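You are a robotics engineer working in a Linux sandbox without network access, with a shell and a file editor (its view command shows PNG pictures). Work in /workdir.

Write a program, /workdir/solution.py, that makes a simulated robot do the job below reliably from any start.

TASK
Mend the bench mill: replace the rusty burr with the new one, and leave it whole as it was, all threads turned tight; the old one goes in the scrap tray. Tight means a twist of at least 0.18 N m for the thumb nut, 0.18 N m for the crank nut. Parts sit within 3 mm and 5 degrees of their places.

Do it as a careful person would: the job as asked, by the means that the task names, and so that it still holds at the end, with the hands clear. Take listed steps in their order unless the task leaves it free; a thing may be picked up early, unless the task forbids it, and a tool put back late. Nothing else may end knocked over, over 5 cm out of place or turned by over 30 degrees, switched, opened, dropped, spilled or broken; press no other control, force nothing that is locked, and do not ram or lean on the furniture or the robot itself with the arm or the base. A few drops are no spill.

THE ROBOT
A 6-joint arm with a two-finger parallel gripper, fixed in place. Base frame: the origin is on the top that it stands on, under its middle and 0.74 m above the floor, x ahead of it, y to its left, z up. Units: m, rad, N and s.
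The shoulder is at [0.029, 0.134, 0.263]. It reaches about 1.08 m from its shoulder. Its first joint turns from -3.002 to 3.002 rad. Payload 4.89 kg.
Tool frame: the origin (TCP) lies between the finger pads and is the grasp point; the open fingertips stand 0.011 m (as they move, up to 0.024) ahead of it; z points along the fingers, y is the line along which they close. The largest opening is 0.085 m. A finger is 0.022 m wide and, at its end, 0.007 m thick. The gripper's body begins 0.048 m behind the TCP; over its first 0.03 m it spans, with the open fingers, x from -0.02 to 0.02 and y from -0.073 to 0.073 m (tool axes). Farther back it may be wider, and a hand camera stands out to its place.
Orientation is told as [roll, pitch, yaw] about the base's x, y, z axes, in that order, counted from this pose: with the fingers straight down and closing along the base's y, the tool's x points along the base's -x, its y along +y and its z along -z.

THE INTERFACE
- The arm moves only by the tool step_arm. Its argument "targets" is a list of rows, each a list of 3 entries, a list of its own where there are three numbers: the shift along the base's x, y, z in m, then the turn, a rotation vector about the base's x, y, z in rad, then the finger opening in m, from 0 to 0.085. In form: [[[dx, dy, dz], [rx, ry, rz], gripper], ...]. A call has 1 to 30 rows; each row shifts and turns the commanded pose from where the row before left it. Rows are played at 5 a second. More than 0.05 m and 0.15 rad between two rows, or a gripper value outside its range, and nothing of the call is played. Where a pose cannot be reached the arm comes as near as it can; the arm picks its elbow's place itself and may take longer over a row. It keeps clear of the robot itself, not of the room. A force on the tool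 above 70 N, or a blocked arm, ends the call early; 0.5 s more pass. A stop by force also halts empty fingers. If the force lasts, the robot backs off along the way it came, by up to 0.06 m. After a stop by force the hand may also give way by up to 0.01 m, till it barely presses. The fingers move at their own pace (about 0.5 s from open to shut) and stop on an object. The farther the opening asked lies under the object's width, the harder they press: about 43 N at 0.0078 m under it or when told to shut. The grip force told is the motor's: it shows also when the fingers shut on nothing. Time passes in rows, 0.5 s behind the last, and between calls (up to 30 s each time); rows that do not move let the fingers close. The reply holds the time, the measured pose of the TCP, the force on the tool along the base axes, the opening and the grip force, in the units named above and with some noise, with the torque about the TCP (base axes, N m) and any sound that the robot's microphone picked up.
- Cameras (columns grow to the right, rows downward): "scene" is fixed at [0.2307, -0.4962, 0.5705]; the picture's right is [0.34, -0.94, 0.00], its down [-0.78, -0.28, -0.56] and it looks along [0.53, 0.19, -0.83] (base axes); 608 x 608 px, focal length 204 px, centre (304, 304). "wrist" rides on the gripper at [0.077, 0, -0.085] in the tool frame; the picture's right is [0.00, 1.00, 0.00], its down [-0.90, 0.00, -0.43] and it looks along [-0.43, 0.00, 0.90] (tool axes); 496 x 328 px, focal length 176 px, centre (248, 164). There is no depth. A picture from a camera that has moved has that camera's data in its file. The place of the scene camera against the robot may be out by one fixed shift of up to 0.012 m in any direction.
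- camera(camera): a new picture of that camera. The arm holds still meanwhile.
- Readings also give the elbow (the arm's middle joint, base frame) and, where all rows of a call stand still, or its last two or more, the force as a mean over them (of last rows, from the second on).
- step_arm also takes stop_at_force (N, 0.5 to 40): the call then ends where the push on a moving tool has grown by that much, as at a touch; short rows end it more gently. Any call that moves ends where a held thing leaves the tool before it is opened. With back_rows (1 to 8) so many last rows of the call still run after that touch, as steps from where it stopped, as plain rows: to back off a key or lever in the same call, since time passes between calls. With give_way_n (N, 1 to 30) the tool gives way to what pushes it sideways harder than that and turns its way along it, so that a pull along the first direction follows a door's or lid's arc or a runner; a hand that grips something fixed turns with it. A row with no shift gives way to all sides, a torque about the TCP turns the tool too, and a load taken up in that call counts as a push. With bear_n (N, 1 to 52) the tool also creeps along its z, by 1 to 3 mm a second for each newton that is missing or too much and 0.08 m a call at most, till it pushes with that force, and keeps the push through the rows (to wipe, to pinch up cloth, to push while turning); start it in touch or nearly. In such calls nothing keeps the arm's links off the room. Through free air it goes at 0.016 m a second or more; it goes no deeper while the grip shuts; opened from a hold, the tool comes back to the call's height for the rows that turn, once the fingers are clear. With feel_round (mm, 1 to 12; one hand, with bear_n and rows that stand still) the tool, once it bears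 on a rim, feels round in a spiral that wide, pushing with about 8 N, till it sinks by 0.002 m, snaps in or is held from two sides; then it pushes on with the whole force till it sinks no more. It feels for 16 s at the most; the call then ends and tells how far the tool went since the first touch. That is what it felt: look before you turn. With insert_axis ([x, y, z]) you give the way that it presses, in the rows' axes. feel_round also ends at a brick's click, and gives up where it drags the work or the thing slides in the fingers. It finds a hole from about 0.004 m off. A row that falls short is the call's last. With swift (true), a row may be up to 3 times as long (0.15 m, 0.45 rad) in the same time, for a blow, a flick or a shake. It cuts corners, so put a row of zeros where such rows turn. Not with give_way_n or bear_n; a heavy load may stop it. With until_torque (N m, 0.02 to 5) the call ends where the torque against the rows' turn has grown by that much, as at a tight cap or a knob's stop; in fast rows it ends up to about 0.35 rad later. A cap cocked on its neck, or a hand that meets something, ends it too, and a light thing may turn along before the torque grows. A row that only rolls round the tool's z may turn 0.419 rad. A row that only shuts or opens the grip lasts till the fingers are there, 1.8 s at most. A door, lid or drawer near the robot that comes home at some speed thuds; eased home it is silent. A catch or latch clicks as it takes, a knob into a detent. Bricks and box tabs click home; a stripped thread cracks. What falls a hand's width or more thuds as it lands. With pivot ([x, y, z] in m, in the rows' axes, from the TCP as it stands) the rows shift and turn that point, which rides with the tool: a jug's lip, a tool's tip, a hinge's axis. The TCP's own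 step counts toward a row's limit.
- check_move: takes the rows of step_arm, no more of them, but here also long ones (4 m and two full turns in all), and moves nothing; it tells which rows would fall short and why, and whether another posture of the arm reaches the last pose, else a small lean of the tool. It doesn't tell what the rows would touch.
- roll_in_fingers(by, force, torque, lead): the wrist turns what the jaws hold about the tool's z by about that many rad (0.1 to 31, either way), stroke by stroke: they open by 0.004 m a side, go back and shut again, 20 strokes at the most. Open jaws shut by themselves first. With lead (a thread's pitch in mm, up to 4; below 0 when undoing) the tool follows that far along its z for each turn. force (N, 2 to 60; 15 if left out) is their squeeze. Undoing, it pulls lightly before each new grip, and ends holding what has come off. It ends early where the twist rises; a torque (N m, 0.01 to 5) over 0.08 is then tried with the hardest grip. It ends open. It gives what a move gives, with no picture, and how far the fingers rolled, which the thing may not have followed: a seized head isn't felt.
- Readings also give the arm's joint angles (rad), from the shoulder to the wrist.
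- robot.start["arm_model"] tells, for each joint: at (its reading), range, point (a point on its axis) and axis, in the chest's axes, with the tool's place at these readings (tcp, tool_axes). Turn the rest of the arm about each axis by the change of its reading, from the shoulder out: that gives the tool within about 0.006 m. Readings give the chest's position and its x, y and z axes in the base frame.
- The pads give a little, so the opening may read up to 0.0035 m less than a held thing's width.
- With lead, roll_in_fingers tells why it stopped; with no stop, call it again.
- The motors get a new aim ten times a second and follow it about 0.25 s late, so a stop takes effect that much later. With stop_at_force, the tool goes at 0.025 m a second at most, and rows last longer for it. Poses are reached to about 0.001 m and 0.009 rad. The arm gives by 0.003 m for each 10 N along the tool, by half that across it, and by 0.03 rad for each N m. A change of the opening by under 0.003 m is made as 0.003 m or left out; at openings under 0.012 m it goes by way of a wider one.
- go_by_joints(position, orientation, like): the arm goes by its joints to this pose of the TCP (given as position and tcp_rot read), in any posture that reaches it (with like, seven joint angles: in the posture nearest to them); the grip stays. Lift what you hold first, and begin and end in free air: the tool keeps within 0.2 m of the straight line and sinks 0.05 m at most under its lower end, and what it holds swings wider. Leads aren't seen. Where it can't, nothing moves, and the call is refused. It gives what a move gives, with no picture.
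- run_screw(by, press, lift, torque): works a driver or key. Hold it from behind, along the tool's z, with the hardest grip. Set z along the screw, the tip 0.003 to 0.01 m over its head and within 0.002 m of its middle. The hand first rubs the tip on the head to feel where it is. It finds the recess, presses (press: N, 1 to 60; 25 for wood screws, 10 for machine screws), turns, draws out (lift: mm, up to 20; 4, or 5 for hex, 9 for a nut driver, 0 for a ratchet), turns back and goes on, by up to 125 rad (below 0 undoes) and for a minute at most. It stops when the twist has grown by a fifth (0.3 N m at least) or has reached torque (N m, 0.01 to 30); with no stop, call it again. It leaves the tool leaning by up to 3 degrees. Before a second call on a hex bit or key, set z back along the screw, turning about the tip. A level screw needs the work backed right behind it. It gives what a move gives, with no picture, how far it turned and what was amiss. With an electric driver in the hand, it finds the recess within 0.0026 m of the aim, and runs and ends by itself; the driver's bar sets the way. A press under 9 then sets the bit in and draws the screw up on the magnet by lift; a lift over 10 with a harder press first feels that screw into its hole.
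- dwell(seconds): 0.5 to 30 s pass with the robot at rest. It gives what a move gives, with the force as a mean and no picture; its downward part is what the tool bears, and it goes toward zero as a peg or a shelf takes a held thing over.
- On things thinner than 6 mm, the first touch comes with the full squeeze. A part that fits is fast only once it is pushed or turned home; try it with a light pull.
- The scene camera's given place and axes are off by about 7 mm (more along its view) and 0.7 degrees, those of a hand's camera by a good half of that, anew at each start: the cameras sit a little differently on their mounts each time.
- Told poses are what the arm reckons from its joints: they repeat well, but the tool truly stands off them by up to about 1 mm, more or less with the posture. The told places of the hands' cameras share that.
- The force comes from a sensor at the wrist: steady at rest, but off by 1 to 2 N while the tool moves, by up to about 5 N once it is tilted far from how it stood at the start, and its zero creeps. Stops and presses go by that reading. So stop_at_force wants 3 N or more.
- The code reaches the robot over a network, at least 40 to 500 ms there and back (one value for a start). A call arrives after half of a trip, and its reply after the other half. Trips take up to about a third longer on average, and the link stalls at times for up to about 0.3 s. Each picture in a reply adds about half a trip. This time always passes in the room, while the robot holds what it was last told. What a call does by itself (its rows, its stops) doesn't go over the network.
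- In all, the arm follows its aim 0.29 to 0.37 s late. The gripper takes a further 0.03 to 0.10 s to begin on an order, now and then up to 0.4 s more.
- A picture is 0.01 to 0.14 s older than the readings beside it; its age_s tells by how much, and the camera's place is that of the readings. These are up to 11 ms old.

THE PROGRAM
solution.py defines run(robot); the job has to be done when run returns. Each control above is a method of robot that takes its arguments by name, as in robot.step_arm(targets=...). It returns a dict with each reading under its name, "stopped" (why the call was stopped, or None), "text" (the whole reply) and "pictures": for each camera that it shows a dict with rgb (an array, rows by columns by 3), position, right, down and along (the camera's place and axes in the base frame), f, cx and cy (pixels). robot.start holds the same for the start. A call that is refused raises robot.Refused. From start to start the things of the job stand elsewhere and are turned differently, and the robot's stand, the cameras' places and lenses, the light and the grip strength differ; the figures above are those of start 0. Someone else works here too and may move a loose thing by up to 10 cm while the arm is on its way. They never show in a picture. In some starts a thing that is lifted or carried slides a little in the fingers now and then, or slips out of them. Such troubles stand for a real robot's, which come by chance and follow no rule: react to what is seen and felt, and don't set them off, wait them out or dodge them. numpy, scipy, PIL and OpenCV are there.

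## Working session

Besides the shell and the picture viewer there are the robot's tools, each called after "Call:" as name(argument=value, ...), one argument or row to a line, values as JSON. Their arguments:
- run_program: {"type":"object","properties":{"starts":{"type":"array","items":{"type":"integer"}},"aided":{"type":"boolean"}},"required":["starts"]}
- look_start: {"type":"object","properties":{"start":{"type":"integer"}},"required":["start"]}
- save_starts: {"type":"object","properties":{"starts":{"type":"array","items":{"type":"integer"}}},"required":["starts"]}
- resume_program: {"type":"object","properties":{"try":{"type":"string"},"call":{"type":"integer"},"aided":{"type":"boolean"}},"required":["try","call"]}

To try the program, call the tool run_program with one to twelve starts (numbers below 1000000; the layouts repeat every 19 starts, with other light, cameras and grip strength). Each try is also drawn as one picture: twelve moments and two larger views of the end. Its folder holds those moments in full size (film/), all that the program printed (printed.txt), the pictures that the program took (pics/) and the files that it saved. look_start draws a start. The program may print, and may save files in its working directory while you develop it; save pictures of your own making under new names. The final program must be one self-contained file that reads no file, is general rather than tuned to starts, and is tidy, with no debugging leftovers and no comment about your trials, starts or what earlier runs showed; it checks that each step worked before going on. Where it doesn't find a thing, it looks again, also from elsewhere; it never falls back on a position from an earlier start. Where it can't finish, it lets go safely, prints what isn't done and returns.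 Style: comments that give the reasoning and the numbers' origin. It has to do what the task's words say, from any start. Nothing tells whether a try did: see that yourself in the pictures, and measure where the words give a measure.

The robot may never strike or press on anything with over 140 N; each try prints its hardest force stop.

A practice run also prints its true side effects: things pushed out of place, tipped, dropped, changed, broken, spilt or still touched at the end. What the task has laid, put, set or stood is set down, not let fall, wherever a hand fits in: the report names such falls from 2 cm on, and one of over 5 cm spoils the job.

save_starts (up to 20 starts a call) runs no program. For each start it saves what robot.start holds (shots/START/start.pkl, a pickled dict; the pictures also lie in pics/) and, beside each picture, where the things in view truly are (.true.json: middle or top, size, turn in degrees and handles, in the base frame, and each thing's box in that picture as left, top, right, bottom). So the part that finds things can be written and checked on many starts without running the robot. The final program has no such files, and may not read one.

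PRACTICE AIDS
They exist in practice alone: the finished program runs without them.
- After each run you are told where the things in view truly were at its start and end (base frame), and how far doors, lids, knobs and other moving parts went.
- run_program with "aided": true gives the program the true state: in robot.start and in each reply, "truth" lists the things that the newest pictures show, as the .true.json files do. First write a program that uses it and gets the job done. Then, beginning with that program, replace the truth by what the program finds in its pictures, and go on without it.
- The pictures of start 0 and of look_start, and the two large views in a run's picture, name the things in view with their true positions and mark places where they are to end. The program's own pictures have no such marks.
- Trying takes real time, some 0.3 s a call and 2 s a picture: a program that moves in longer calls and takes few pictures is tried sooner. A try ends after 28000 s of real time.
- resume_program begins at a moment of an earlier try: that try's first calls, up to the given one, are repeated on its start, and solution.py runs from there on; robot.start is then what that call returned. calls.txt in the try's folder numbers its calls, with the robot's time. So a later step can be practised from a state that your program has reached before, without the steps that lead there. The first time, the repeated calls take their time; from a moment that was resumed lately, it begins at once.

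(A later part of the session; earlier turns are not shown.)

```bash
cd /workdir && ls && cat dev/build.sh && wc -l sol/* && cat sol/10_head* sol/20_vision*
```

```text
__pycache__
dev
pics
runs
shots
sol
sol_v1
sol_v2
sol_v3
sol_v4
solution.py
start0
#!/bin/bash
cd /workdir; cat sol/[0-8]*.py > solution.py; [ "$1" = final ] || cat dev/trace.py >> solution.py; python3 -m py_compile solution.py && wc -l solution.py
   52 sol/10_head.py
  240 sol/20_vision.py
  207 sol/25_models.py
  120 sol/30_arm.py
  890 sol/40_job.py
 1509 total
"""Mend the bench mill: take it apart, swap the burr, and build it up again.

Lengths are in m, angles in rad, forces in N. A pose on the table is (x, y, yaw).
The mill's own axes are u along its length and v along the crank.
"""
from functools import cache

import cv2
import numpy as np
from scipy import ndimage
from scipy.spatial.transform import Rotation

UP = np.array([0.0, 0.0, 1.0])
STILL = np.zeros(3)


class Trouble(Exception):
    """A step did not work out."""


def heading(angle):
    return np.array([np.cos(angle), np.sin(angle)])


def wrap(angle, period=2 * np.pi):
    return (angle + period / 2) % period - period / 2


def placed(points, pose):
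    """Points of a thing's own frame, with the thing at this pose."""
    points = np.array(points, float)
    c, s = heading(pose[2])
    points[..., :2] = points[..., :2] @ [[c, s], [-s, c]] + pose[:2]
    return points


def ramp(value, low, high):
    return np.clip((value - low) / (high - low), 0, 1).astype(np.float32)


def circle(radius, z, u=0.0, v=0.0, count=16):
    angle = np.arange(count) * 2 * np.pi / count
    return np.column_stack([u + radius * np.cos(angle), v + radius * np.sin(angle), np.full(count, z)])


def span(low, high, step=0.008):
    return np.linspace(low, high, int(np.ceil(abs(high - low) / step)) + 1)


def lattice(xs, ys, zs):
    return np.stack(np.meshgrid(xs, ys, zs, indexing="ij"), -1).reshape(-1, 3).astype(float)


# ---------------------------------------------------------------- pictures

class View:
    """A picture, its camera, and maps of what its colours mean."""

    def __init__(self, picture, origin, axes, mount, covers):
        self.origin, self.axes = origin, axes
        self.focal = picture["f"]
        self.middle = np.array([picture["cx"], picture["cy"]]) - 0.5
        self.mount = mount      # the error of the camera's seat (shift, turn), shared by all views
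        self.image = cv2.GaussianBlur(np.asarray(picture["rgb"], np.float32), (0, 0), 0.7)
        self.hidden = np.zeros(self.image.shape[:2], np.uint8)
        for body in covers:
            paint(self.hidden, self.project(body), 4)
        self.maps = colour_maps(self.image, self.hidden == 0)

    def camera(self, mount=None):
        mount = self.mount if mount is None else mount
        return self.origin + self.axes @ mount[:3], self.axes @ Rotation.from_rotvec(mount[3:]).as_matrix()

    def project(self, points, mount=None):
        origin, axes = self.camera(mount)
        local = (points - origin) @ axes
        return self.middle + self.focal * local[..., :2] / np.maximum(local[..., 2:], 1e-3)

    def sample(self, layer, pixels, outside=0.0):
        pixels = np.clip(pixels, -9, 9999).astype(np.float32)
        return cv2.remap(layer, pixels[..., 0], pixels[..., 1], cv2.INTER_LINEAR, borderValue=outside)

    def plan(self, name, xs, ys, z):
        """A colour map as seen from straight above, true for things at height z."""
        points = lattice(xs, ys, [z]).reshape(len(xs), len(ys), 3)
        layer = self.sample(self.maps[name.removeprefix("not ")], self.project(points))
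        return 1 - layer if name.startswith("not ") else layer


def paint(mask, pixels, margin):
    hull = cv2.convexHull(np.clip(pixels, -3000, 3000).round().astype(np.int32))
    cv2.fillConvexPoly(mask, hull, 1)
    cv2.polylines(mask, [hull], True, 1, 2 * margin)


def colour_maps(image, clear):
    """Colours are taken as log ratios against the green table top, the largest thing in view.

    That cancels exposure and colour cast. The limits lie midway between the materials.
    """
    logs = np.log(image + 4)
    red, green, blue = np.moveaxis(logs, -1, 0)
    likely = clear & (green > red - 0.07) & (green > blue + 0.08) & (green > np.log(80))
    if likely.sum() > 200:
        logs = logs - np.median(logs[likely], axis=0)
    red, green, blue = np.moveaxis(logs, -1, 0)
    light, warm, yellow = logs.mean(-1), red - green, green - blue
    greenness = 0.35 * yellow - 0.65 * warm
    # The top has soft shadows but no sharp edges, so edges fence it off from pale things.
    # An edge may lie in the hue alone, whose steps are about a fifth of those in brightness.
    slope = np.maximum(np.hypot(*np.gradient(cv2.GaussianBlur(light, (0, 0), 0.8))),
                       5 * np.hypot(*np.gradient(cv2.GaussianBlur(greenness, (0, 0), 1.5))))
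    top = clear & (greenness > -0.052) & (yellow > -0.13) & (yellow < 0.22) & (light > -1.3)
    labels, count = ndimage.label(ndimage.binary_opening(top & (slope < 0.045)))
    sizes = np.bincount(labels.ravel(), minlength=2)[1:]
    table = ndimage.binary_dilation(labels == 1 + sizes.argmax(), mask=top).astype(np.float32)
    # Bare steel is grey against the table right beside it, which is greener in the shade.
    nearby = cv2.GaussianBlur(greenness * table, (0, 0), 10) / (cv2.GaussianBlur(table, (0, 0), 10) + 1e-3)
    grey = ramp(nearby - greenness, 0.015, 0.055)
    white = ramp(-greenness, 0.02, 0.04) * ramp(light, -0.7, -0.4) * ramp(-abs(warm), -0.25, -0.18)
    # Where polished metal mirrors a lamp, its colour is washed out.
    glare = (1 - table) * ramp(image[..., :2].min(-1), 225, 245) * ramp(light, 0.05, 0.12)
    plain = (1 - table) * ramp(-abs(warm - 0.06), -0.2, -0.14) * ramp(-abs(yellow + 0.1), -0.25, -0.15)
    maps = {
        "table": table,
        "grey": grey,
        "green": 1 - grey,
        "white": white,
        "clean table": table * (1 - white),
        "pale": plain * ramp(light, -0.6, -0.25),
        "dark": plain * ramp(-light, 0.05, 0.35),
        "blue": ramp(-yellow, 0.15, 0.28) * ramp(-warm, -0.04, 0.04),
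        "copper": ramp(warm, 0.08, 0.18) * ramp(yellow, -0.03, 0.1),
        "red": ramp(warm, 0.3, 0.45) * ramp(-yellow, -0.22, -0.1),
        "brass": np.maximum(ramp(yellow, 0.15, 0.3) * ramp(-warm, -0.6, -0.45), glare),
    }
    return {name: layer * clear for name, layer in maps.items()}


# ---------------------------------------------------------------- finding and measuring

def search(view, marks, centre, reach, yaws, step, count=3):
    """The poses near a place where the picture best shows a thing's coloured marks.

    Each group of marks scores the share that has its colour; all groups have to fit.
    """
    pad = int(max(np.hypot(*points[:, :2].T).max() for _, points in marks) / step) + 2
    size = 2 * int(reach / step) + 1
    ticks = (np.arange(size + 2 * pad) - size // 2 - pad) * step
    layers = [view.plan(name, centre[0] + ticks, centre[1] + ticks, points[:, 2].mean()) for name, points in marks]
    best, best_yaw = np.zeros((size, size), np.float32), np.zeros((size, size))
    for yaw in yaws:
        score = np.ones_like(best)
        for layer, (_, points) in zip(layers, marks):
            cells = np.round(placed(points, (0, 0, yaw))[:, :2] / step).astype(int) + pad
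            score *= sum(layer[i:i + size, j:j + size] for i, j in cells) / len(cells)
        best_yaw[score > best] = yaw
        best = np.maximum(best, score)
    found, apart = [], int(0.02 / step)
    smooth = cv2.GaussianBlur(best, (0, 0), 1)
    for _ in range(count):
        i, j = np.unravel_index(smooth.argmax(), smooth.shape)
        pose = np.array([centre[0] + ticks[i + pad], centre[1] + ticks[j + pad], best_yaw[i, j]])
        found.append((best[i, j] ** (1 / len(marks)), pose))
        smooth[max(i - apart, 0):i + apart + 1, max(j - apart, 0):j + apart + 1] = -1
    return found


def search_all(views, marks, centre, yaws):
    """The best score and pose that any of these pictures gives on the whole table."""
    return max((search(view, marks, centre, 0.6, yaws, 0.005, 1)[0] for view in views), key=lambda found: found[0])


class Solid:
    """A prism from `foot` to `rim`, with the kind of `edge` by which it is measured, if any."""

    def __init__(self, rim, foot, normals, edge, axis=UP):
        self.rim, self.foot, self.normals, self.edge, self.axis = rim, foot, normals, edge, axis
        self.corners = np.vstack([rim, foot])
        self.top = self.corners[:, 2].max()

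    def moved(self, shift, turn=Rotation.identity(), measured=True):
        return Solid(turn.apply(self.rim) + shift, turn.apply(self.foot) + shift, turn.apply(self.normals),
                     self.edge if measured else None, turn.apply(self.axis))

    def covers(self, point):
        return np.all(np.sum((point[:2] - self.rim[:, :2]) * self.normals[:, :2], 1) <= 0)


def disc(radius, bottom, top, edge=None, u=0.0, v=0.0):
    count = max(24, int(radius * 2000))
    return Solid(circle(radius, top, u, v, count), circle(radius, bottom, u, v, count), circle(1, 0, count=count), edge)


def block(half_u, half_v, bottom, top, edge=None, v=0.0):
    outline, normals = [], []
    for normal in ([1, 0, 0], [-1, 0, 0], [0, 1, 0], [0, -1, 0]):
        along = np.abs(normal)[[1, 0, 2]] * [half_u, half_v, 0]
        for share in np.linspace(-0.98, 0.98, int(along.sum() / 0.002)):
            outline.append(np.multiply(normal, [half_u, half_v, 0]) + share * along + [0, v, 0])
            normals.append(normal)
    return Solid(outline + top * UP, outline + bottom * UP, np.array(normals, float), edge)


def visible_edges(view, solids, pose):
    """Edge points of a model (solids listed from its top down) that this view shows."""
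    covered = view.hidden.copy()
    eye, axis = view.camera()[0], placed(solids[0].axis, (0, 0, pose[2]))
    sight = eye - placed(solids[0].rim[0], pose)
    end_on = sight @ axis / np.linalg.norm(sight)
    order = 1 if end_on > 0 else -1     # a tipped thing may show its underside
    plain = {"outline": True, "top": True, "polished": True,
             "hole": abs(end_on) > 0.45, "bore": abs(end_on) > 0.2,     # these close up when seen from the side
             "flank": abs(end_on) < 0.7}                                # from the end, its own part is behind it
    for index, solid in list(enumerate(solids))[::order]:
        if plain.get(solid.edge):
            near, far = (solid.rim, solid.foot)[::order]
            normals = placed(solid.normals, (0, 0, pose[2]))
            facing = np.sum((eye - placed(near, pose)) * normals, 1) > 0
            model = np.where(facing[:, None], far, near) if solid.edge in ("outline", "flank") else near
            if solid.edge == "polished" and abs(axis[2]) < 0.5:     # only what faces up does not mirror the table
                model, normals = np.vstack([near[facing], far[facing]]), np.tile(normals[facing], (2, 1))
            points = placed(model, pose)
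            pixels = view.project(points)
            shown = view.sample(covered.astype(np.float32), pixels[None], 1.0)[0] == 0
            shown &= np.all((pixels > 5) & (pixels < 2 * view.middle - 5), axis=1)
            along = view.project(points + 1e-4 * np.cross(axis, normals)) - pixels
            across = along[:, ::-1] * [1, -1] / (np.linalg.norm(along, axis=1, keepdims=True) + 1e-9)
            across *= np.sign(np.sum(across * (view.project(points + 1e-4 * normals) - pixels), 1))[:, None]
            if shown.any():
                yield index, model[shown], pixels[shown], across[shown]
        if solid.edge not in ("hole", "bore"):
            paint(covered, view.project(placed(solid.corners, pose)), 2)


def nearest_edges(view, pixels, across, reach):
    """Where, within `reach` px across the model's edge, the colour changes most, and how much."""
    steps = np.arange(-reach - 1, reach + 1.01, 0.5)
    profile = view.sample(view.image, pixels[:, None] + steps[:, None] * across[:, None])
    change = np.linalg.norm(profile[:, 2:] - profile[:, :-2], axis=2)
    steps = steps[2:-2]
    before, here, after = change[:, :-2], change[:, 1:-1], change[:, 2:]
    peaks = here * (here >= before) * (here >= after)
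    pick = np.arange(len(pixels)), np.argmax(np.sqrt(peaks) * np.exp(-0.5 * (steps / reach) ** 2), axis=1)
    bend = np.minimum(before[pick] - 2 * here[pick] + after[pick], -1e-6)
    offset = steps[pick[1]] + np.clip(0.25 * (before[pick] - after[pick]) / bend, -0.25, 0.25)
    return pixels + offset[:, None] * across, ramp(peaks[pick], 4, 20)


def fit(views, solids, pose, reaches=(5, 3, 2, 1.5), calibrate=False):
    """Lay a model's edges on the pictures' edges. Gives the pose and the share that agrees.

    Blur moves an edge toward its dark or light side, so each solid may swell by a part of a pixel.
    With `calibrate`, views from all round also give the error of the camera's seat.
    """
    mount = views[0].mount
    state = np.concatenate([pose, mount, np.zeros(len(solids))])
    # How far each unknown may be off beforehand; the seat's figures are those stated for the camera.
    seat = [0.004] * 3 + [0.007] * 3 if calibrate else [1e-7] * 6
    spread = np.array([0.05, 0.05, 0.3] + seat + [0.3] * len(solids))
    prior = state.copy()
    for reach in reaches:
        matches = [(view, index, points, across, *nearest_edges(view, pixels, across, reach))
                   for view in views for index, points, pixels, across in visible_edges(view, solids, state[:3])]
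        if sum(len(match[2]) for match in matches) < 12:
            return np.array(pose), 0.0
        strength = np.concatenate([match[5] for match in matches])

        def misses(x):
            return np.concatenate([np.sum((view.project(placed(points, x), x[3:9]) - seen) * across, 1) + x[9 + index]
                                   for view, index, points, across, seen, _ in matches])

        miss = misses(state)
        slopes = np.column_stack([(misses(state + nudge) - miss) * 1e3 for nudge in np.diag(spread * 1e-3)])
        change = np.zeros(len(state))
        for scale in np.geomspace(reach, reach / 4, 5):
            weight = strength / (1 + ((miss + slopes @ change) / scale) ** 2) ** 2
            change = -np.linalg.solve(slopes.T * weight @ slopes + np.eye(len(state)),
                                      slopes.T * weight @ miss + (state - prior) / spread)
        state += change * spread
        if calibrate:
            mount[:] = state[3:9]
    return state[:3], float(np.mean((abs(misses(state)) < 0.8) & (strength > 0.1)))


def best_fit(views, solids, guesses, reaches):
    """A fit can settle on the wrong edges, so it is started from several guesses."""
    return max((fit(views, solids, guess, reaches) for guess in guesses), key=lambda found: found[1])


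def around(pose, radius):
    return pose + np.vstack([np.zeros(3), circle(radius, 0, count=6)])
```

```bash
cd /workdir && cat sol/25_models* sol/30_arm*
```

```text
# ---------------------------------------------------------------- the things
# Sizes are those of the mill's parts, as measured with the calibrated hand camera.

WIDE = 0.085            # the largest opening
STUD = 0.072            # the two studs stand this far along u from the spindle
KNOB = 0.085            # and the crank's knob this far along v

BODY = [block(0.0897, 0.0537, 0.068, 0.076, "top"), block(0.1037, 0.0655, 0.0, 0.01, "outline")]
POSTS = [disc(0.006, 0.076, 0.178)] + [disc(0.006, 0.076, 0.116, u=u) for u in (-STUD, STUD)]

# Each part stands on z = 0 with its axis at u = v = 0.
THUMB_NUT, CRANK_NUT = ([disc(bore, 0.016, 0.016, "hole"), disc(0.0125, 0.0057, 0.016, "outline"),
                         disc(0.0075, 0.0, 0.0057, "flank"), disc(bore, 0.0, 0.0, "hole")] for bore in (0.003, 0.004))
CRANK = [disc(0.012, 0.008, 0.037, v=KNOB), disc(0.004, 0.012, 0.012, "hole"), disc(0.011, 0.0, 0.012, "outline"),
         block(0.0068, 0.042, 0.0, 0.006, "outline", v=0.045)]
HOPPER = [disc(0.01, 0.036, 0.05), block(0.034, 0.004, 0.036, 0.042), disc(0.0345, 0.042, 0.042, "hole"),
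          disc(0.0383, 0.03, 0.042), block(0.088, 0.0298, 0.0, 0.006, "outline")]
TRAY = block(0.067, 0.052, 0.0, 0.004)      # its floor
CUP = disc(0.033, 0.0, 0.04)
BURR = [disc(0.02, 0.022, 0.022, "bore"), disc(0.0249, 0.0, 0.022, "polished"), disc(0.017, 0.0, 0.0, "bore")]

# Marks are (colour, points); a search looks for all of them together.
DECK_MARKS = [("pale", lattice(np.linspace(-0.08, 0.08, 5), [-0.046, 0.046], [0.076]))]
BARE_MARKS = [("table", np.vstack([lattice([-0.13, 0.13], [-0.04, 0, 0.04], [0]),
                                   lattice([-0.07, 0, 0.07], [-0.09, 0.09], [0])]))]
HOPPER_MARKS = [("copper", circle(0.03, 0.04)), ("dark", lattice([-0.08, -0.05, 0.05, 0.08], [-0.02, 0.02], [0.006]))]
CRANK_MARKS = [("blue", lattice([0], np.arange(0.025, 0.07, 0.005), [0.006])),
               ("copper", circle(0.004, 0.032, v=KNOB, count=4))]
BURR_MARKS = [("grey", circle(0.0222, 0.022, count=24)), ("green", circle(0.011, 0.022, count=8)),
              ("green", circle(0.033, 0.022)), ("table", circle(0.045, 0.01))]
RUST_MARKS = [("copper", circle(0.0222, 0.022, count=24)), ("table", circle(0.045, 0.01))]
CUP_MARKS = [("white", np.vstack([circle(0.024, 0.038), circle(0.012, 0.038, count=8)])),
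             ("clean table", circle(0.046, 0.038))]
TRAY_MARKS = [("red", lattice(np.linspace(-0.062, 0.062, 6), np.linspace(-0.047, 0.047, 5), [0.018]))]
TRAY_FLOOR = lattice(np.linspace(-0.05, 0.05, 35), np.linspace(-0.035, 0.035, 25), [0.012])
TRAY_YAWS = np.radians(np.arange(0, 180, 10))


def nut_marks(colour):
    return [(colour, circle(0.008, 0.012, count=8)), ("not " + colour, circle(0.022, 0.01))]


def raised(solids, z):
    return [solid.moved(z * UP) for solid in solids]


def finger_tip(opening):
    """From the TCP to the fingers' ends, which swing forward as they shut."""
    return np.interp(opening, [0.026, 0.05, 0.076, 0.085], [0.0237, 0.0208, 0.0142, 0.0107])


class Part:
    """A part of the mill. It is on the "mill", in the "hand", on the "table", in the "tray" or "lost".

    It is modelled either as standing, with the grip that its seat needs, or as a stray that has been dropped.
    """

    def __init__(self, name, solids, marks, seat, width, above, handle, lean=0.0, facing=None, tilts=(), hinge=0.0,
                 stroke=None, start=None):
        self.name = name
        self.upright = solids, marks, above, lean       # the TCP's height over its foot when gripped; the hand's lean
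        self.seat = np.array(seat, float)       # its foot's place in the mill's frame
        self.width = width                      # across the jaws
        self.length = np.ptp(np.vstack([solid.corners for solid in solids]), axis=0).max()
        self.handle = np.array(handle, float)   # a round place by which a stray can be gripped from any side
        self.facing = facing                    # the tool's yaw against its own; None if it is round
        self.tilts = np.radians([0, *tilts])    # the ways in which it can come to rest
        self.hinge = hinge                      # the direction, from u, in which it tips
        self.stroke = stroke                    # a nut: how far the hand has room to turn it at a time
        self.start = start                      # a nut: its foot's height where the thread begins
        self.where = "mill"
        self.pose = None                        # where it lies, or was last seen
        self.slipped = False                    # whether it fell from the hand when it was last lost
        self.turn = 0.0                         # the tool's yaw against its own in the present grip
        self.mill = None                        # the mill's pose as measured from over the seat
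        self.home = None                        # its pose in that frame, as the gripping hand saw it
        self.stand()

    long = property(lambda self: self.facing is not None)
    on_side = property(lambda self: 0 < abs(self.tilt) < 3)
    shut = property(lambda self: self.least - 0.006)    # well under its width, for the full squeeze

    def stand(self):
        self.stray, self.tilt, self.prop = False, 0.0, 0.0
        self.solids, self.marks, self.above, self.lean = self.upright
        self.open = min(self.width + 0.015, WIDE)
        self.least, self.most = self.width - 0.004, self.width + 0.004      # the jaws may read 3.5 mm off
        self.aside = 0.005      # times the lean's sine: how far the TCP stands off, for the pads to meet it

    def lie(self, tilt=0.0, prop=0.0):
        """Model it as a stray, tipped so far or propped up so high, with its origin on the floor under its handle."""
        self.stand()
        self.stray, self.tilt, self.prop = True, tilt, prop
        turn = Rotation.from_rotvec(tilt * np.append(heading(self.hinge + np.pi / 2), 0))
        handle = turn.apply(self.handle)
        shift = np.append(-handle[:2], prop - min(turn.apply(solid.corners)[:, 2].min() for solid in self.solids))
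        self.solids, self.handle_height = [solid.moved(shift, turn) for solid in self.solids], handle[2] + shift[2]
        if self.long:
            self.marks = [(colour, turn.apply(points) + shift) for colour, points in self.marks]
            self.open = min(self.open + 0.014, WIDE)    # room for the knob end to end
        elif self.on_side and not self.stroke:      # a burr is then no ring but a blob, like a nut at any tilt
            self.marks = [(self.marks[0][0], circle(0.007, 0.04, count=8))] + 3 * self.marks[-1:]
        self.least, self.most = self.width / 2, self.open - 0.003
        # The fingertips go 12 mm past the handle, or to 5 mm over the floor, of which a lean takes 2.5.
        self.above = max(self.handle_height - 0.012, 0.005) + finger_tip(self.width)
        self.aside = finger_tip(self.width) - 0.005

    def axis_pose(self):
        """The pose of an upright part's axis."""
        return np.append(placed(-self.handle[:2] * self.stray, self.pose), self.pose[2])

    def rest(self):
        """It lies on the table. Unless it was upright, how it lies has to be seen anew."""
        self.where, self.pose = "lost" if self.tilt or self.prop else "table", self.axis_pose()
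        self.stand()


@cache
def hand_shape(opening):
    """Points that fill the hand's convex pieces in the tool frame: two fingers, palm, side box, camera, wrist."""
    tip, half = finger_tip(opening), opening / 2
    stations = [-0.08, tip - 0.05, tip - 0.02]      # the fingers grow stouter from 20 mm behind their ends
    sections = [0.02, 0.02, 0.012], [0.01, half - 0.004, half], [0.07, half + 0.032, half + 0.009]
    finger = []
    for z in span(-0.08, tip):
        side, inner, outer = (np.interp(z, stations, section) for section in sections)
        finger.append(lattice(span(-side, side), span(inner, outer), [z]))
    return [np.vstack(finger), np.vstack(finger) * [1, -1, 1],
            lattice(span(-0.02, 0.025), span(-0.04, 0.04), [-0.048, -0.08]),
            lattice(span(-0.055, -0.035), span(-0.025, 0.025), [-0.083, -0.12]),
            lattice(span(0.05, 0.1), span(-0.025, 0.025), [-0.083, -0.115]),
            np.vstack([circle(0.04 if z > -0.17 else 0.062, z, count=32) for z in span(-0.09, -0.27, 0.02)])]


def attitude(yaw, lean):
    """The tool's turn from fingers-down: leaning its body toward `yaw`, the camera uppermost."""
    return Rotation.from_euler("xyz", [0, lean, yaw])


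def from_tool(points, position, turn):
    return turn.apply(points * [-1, 1, -1]) + position


class Bench:
    """Where the table top is bare, and how high things on it may stand.

    Space through which any picture shows the top is empty; all else counts as filled.
    It is carved in 10 mm columns, and kept in finer cells for the sake of the things whose shape is known.
    """
    CELL = 0.0025

    def __init__(self, far_views, near_views, centre):
        ticks, levels = np.arange(-0.7, 0.7, 4 * self.CELL), np.arange(0, 0.3, 0.015)
        self.corner = centre + ticks[0] - 1.5 * self.CELL
        space = lattice(centre[0] + ticks, centre[1] + ticks, levels).reshape(len(ticks), len(ticks), -1, 3)
        self.places = space[::2, ::2, 0, :2].reshape(-1, 2)     # those to try for putting things down

        def carve(views):
            empty = np.zeros(space.shape[:3], bool)
            for view in views:
                pixels = view.project(space).reshape(len(ticks), -1, 2)
                table, tray = (view.sample(view.maps[name], pixels).reshape(empty.shape) > 0.9 for name in ("table", "red"))
                empty |= table | tray & (levels > 0.025)
            return empty.repeat(4, 0).repeat(4, 1)

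        empty = carve(near_views)
        self.bare = empty[..., 0].copy()        # a far view may also see in under what overhangs
        empty |= carve(far_views)
        self.inside = np.zeros(self.bare.shape, np.uint8)
        paint(self.inside, cv2.boxPoints(cv2.minAreaRect(cv2.findNonZero(empty[..., 0].astype(np.uint8)))), 1)
        self.to_edge = self.depth(self.inside)
        self.fixed = (np.where(empty.any(2), levels[empty.argmax(2)], 0.3) * (self.to_edge > 0.015)).astype(np.float32)

    def depth(self, region):
        """How far each cell lies within a region."""
        return cv2.distanceTransform(region.astype(np.uint8), cv2.DIST_L2, 5) * self.CELL

    def cells(self, points):
        index = np.round((points[..., :2] - self.corner) / self.CELL).astype(int)
        return tuple(np.moveaxis(np.clip(index, 0, len(self.bare) - 1), -1, 0))

    def is_open(self, place):
        """Whether a place is on the table and not under something tall."""
        return self.inside[self.cells(place)] and self.fixed[self.cells(place)] < 0.05

    def overhung(self, places):
        """How far places lie within 0.14 m of something tall, which may lean out beyond its mapped heights."""
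        return np.maximum(0.14 - self.depth(self.fixed < 0.1)[self.cells(places)], 0)

    def footprint(self, solid, pose):
        mask = np.zeros(self.bare.shape, np.uint8)
        paint(mask, ((placed(solid.corners, pose)[:, :2] - self.corner) / self.CELL)[:, ::-1], 0)
        return mask > 0

    def forget(self, solid, pose):
        """Take a known thing, and the fringe that it hid, out of the fixed heights."""
        self.fixed[self.depth(~self.footprint(solid, pose)) < 0.03] = 0

    def heights(self, things, margin):
        """The fixed heights with these (solids, pose) added, all widened by a margin."""
        heights = self.fixed.copy()
        for solids, pose in things:
            for solid in solids:
                heights[self.footprint(solid, pose) & (heights < solid.top)] = solid.top
        radius = int(round(margin / self.CELL))
        return cv2.dilate(heights, cv2.getStructuringElement(cv2.MORPH_ELLIPSE, (2 * radius + 1,) * 2))

# ---------------------------------------------------------------- the arm

WRIST = 0.242           # from the TCP back to the wrist's cross joint, by the arm model
CRUISE = 0.31           # the TCP passes over everything on the table at this height


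class Arm:
    """Rows shift the commanded pose, so that is tracked here; a stop sets it to the measured one."""

    def __init__(self, robot):
        self.robot, self.now = robot, robot.start
        self.grip = min(WIDE, self.now["width"])
        self.pivot = np.array(self.now["arm_model"]["point"][0][:2])
        # The camera is rigid on the hand. Placing it by the TCP's reading keeps sight and touch in one frame.
        picture = self.now["pictures"]["wrist"]
        axes = Rotation.from_matrix(np.array([picture["right"], picture["down"], picture["along"]]).T)
        self.eye = self.rotation.inv().apply(picture["position"] - self.position), self.rotation.inv() * axes
        self.mount = np.zeros(6)
        self.resync()

    position = property(lambda self: np.array(self.now["position"], float))
    rotation = property(lambda self: Rotation.from_euler("xyz", self.now["tcp_rot"]))
    force = property(lambda self: np.array(self.now["contact_force"], float))
    twist = property(lambda self: self.now["moment"][2])
    width = property(lambda self: self.now["width"])

    def resync(self):
        self.aim, self.turn = self.position, self.rotation
        joints, (_, self.lean, yaw) = self.now["joint angles"], self.now["tcp_rot"]
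        wound = joints[0] - joints[-1]      # tells how many times round the yaw is
        self.yaw = wound + wrap(yaw - wound)

    def swing(self, place, yaw=0.0, lean=0.0):
        """The first joint's angle for a tool pose; the wrist runs 0.134 to the left of that joint."""
        x, y = np.moveaxis(place[..., :2] + WRIST * np.sin(lean) * heading(yaw) - self.pivot, -1, 0)
        return np.arctan2(y, x) - np.arcsin(0.134 / np.maximum(np.hypot(x, y), 0.134))

    def wrist_underside(self, position, yaw, lean):
        """Points under the two wrist joints, which lie 0.1 nearer the base and come low as the tool leans."""
        back, left = attitude(yaw, lean).apply(UP), np.append(heading(self.swing(position, yaw, lean) + np.pi / 2), 0)
        inward = np.cross(back, left)
        joint = position + WRIST * back + 0.1 * inward / np.linalg.norm(inward)
        points = joint + placed(lattice(span(-0.19, 0.06), span(-0.055, 0.055), [-0.06]), (0, 0, np.arctan2(*left[1::-1])))
        return points[np.linalg.norm(points[:, :2] - self.pivot, axis=1) > 0.2]     # nearer in stands the robot itself

    def wound(self, yaw, place, period=2 * np.pi):
        """Of the yaws that serve alike, the one nearest the middle of the last joint's range."""
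        middle = self.swing(place)
        return middle + wrap(yaw - middle, period)

    def play(self, rows, **options):
        """Play rows of (shift, turn, opening). True if a touch or the like ended them early."""
        steps = np.array([np.concatenate(row[:2]) for row in rows])
        # The robot rounds each row to 0.1 mm; rounding the running sum keeps that from adding up.
        steps = np.diff(np.cumsum(steps, 0).round(4), axis=0, prepend=0).round(4)
        targets = [[step[:3].tolist(), step[3:].tolist(), round(float(row[2]), 4)] for step, row in zip(steps, rows)]
        for first in range(0, len(targets), 30):
            batch = targets[first:first + 30]
            self.now = self.robot.step_arm(targets=batch, **options)
            self.grip = batch[-1][2]
            if self.now["stopped"] or "bear_n" in options:
                self.resync()
                return bool(self.now["stopped"])
            for shift, turn, _ in batch:
                self.aim, self.turn = self.aim + shift, Rotation.from_rotvec(turn) * self.turn
                self.yaw += turn[2]
        return False

    def line(self, start, end, pace, spin=0.135):
        """Rows from one (position, yaw, lean) to another, within a row's limits of 0.05 m and 0.15 rad."""
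        shift = end[0] - start[0]
        count = int(np.ceil(max(np.linalg.norm(shift) / pace, np.hypot(end[1] - start[1], end[2] - start[2]) / spin, 1)))
        turns = [attitude(*angles) for angles in np.linspace(start[1:], end[1:], count + 1)]
        return [(shift / count, (after * before.inv()).as_rotvec(), self.grip) for before, after in zip(turns, turns[1:])]

    def move(self, *stations, pace=0.045, **options):
        """Go through (position, yaw, lean) stations in straight lines."""
        here = (self.aim, self.yaw, self.lean)
        rows = []
        for station in stations:
            rows += self.line(here, station, pace)
            here = station
        # A stop leaves the commanded pose a little askew; the first row takes that out.
        askew = attitude(self.yaw, self.lean) * self.turn.inv()
        rows[0] = (rows[0][0], (Rotation.from_rotvec(rows[0][1]) * askew).as_rotvec(), self.grip)
        if askew.magnitude() > 0.012:
            rows[:1] = [(rows[0][0] / 2, rows[0][1] / 2, self.grip)] * 2
        if self.play(rows, **options):
            return True
        self.yaw, self.lean = here[1:]
        return False

    def to_height(self, z, **options):
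        return self.move((np.append(self.aim[:2], z), self.yaw, self.lean), **options)

    def feel_to(self, z, force=4):
        """Go up or down until something pushes back. True if it did."""
        return self.to_height(z, pace=0.003, stop_at_force=force)

    def roll(self, angle, grip, pace=0.4):
        """Rows that only roll the upright tool; such rows may turn 0.419 rad."""
        count = int(np.ceil(abs(angle) / pace))
        return [(STILL, UP * angle / count, grip) for _ in range(count)]

    def jaws(self, opening):
        self.play([(STILL, STILL, opening)])

    def reaches(self, position, yaw, lean):
        """Whether the arm gets there, by way of a point high above, without meeting itself."""
        above = np.append(position[:2], max(CRUISE, position[2]))
        rows = self.line((self.aim, self.yaw, self.lean), (above, yaw, lean), 1.0, 1.0) + [(position - above, STILL, self.grip)]
        return "would fall short" not in self.robot.check_move(targets=[[a.tolist(), b.tolist(), c] for a, b, c in rows])

    def look(self):
        """A picture from the hand, with the hand itself masked out."""
        hand = [from_tool(piece, self.position, self.rotation) for piece in hand_shape(round(self.width, 3))[:3]]
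        return View(self.robot.camera(camera="wrist")["pictures"]["wrist"], self.position + self.rotation.apply(self.eye[0]),
                    (self.rotation * self.eye[1]).as_matrix(), self.mount, hand)
```

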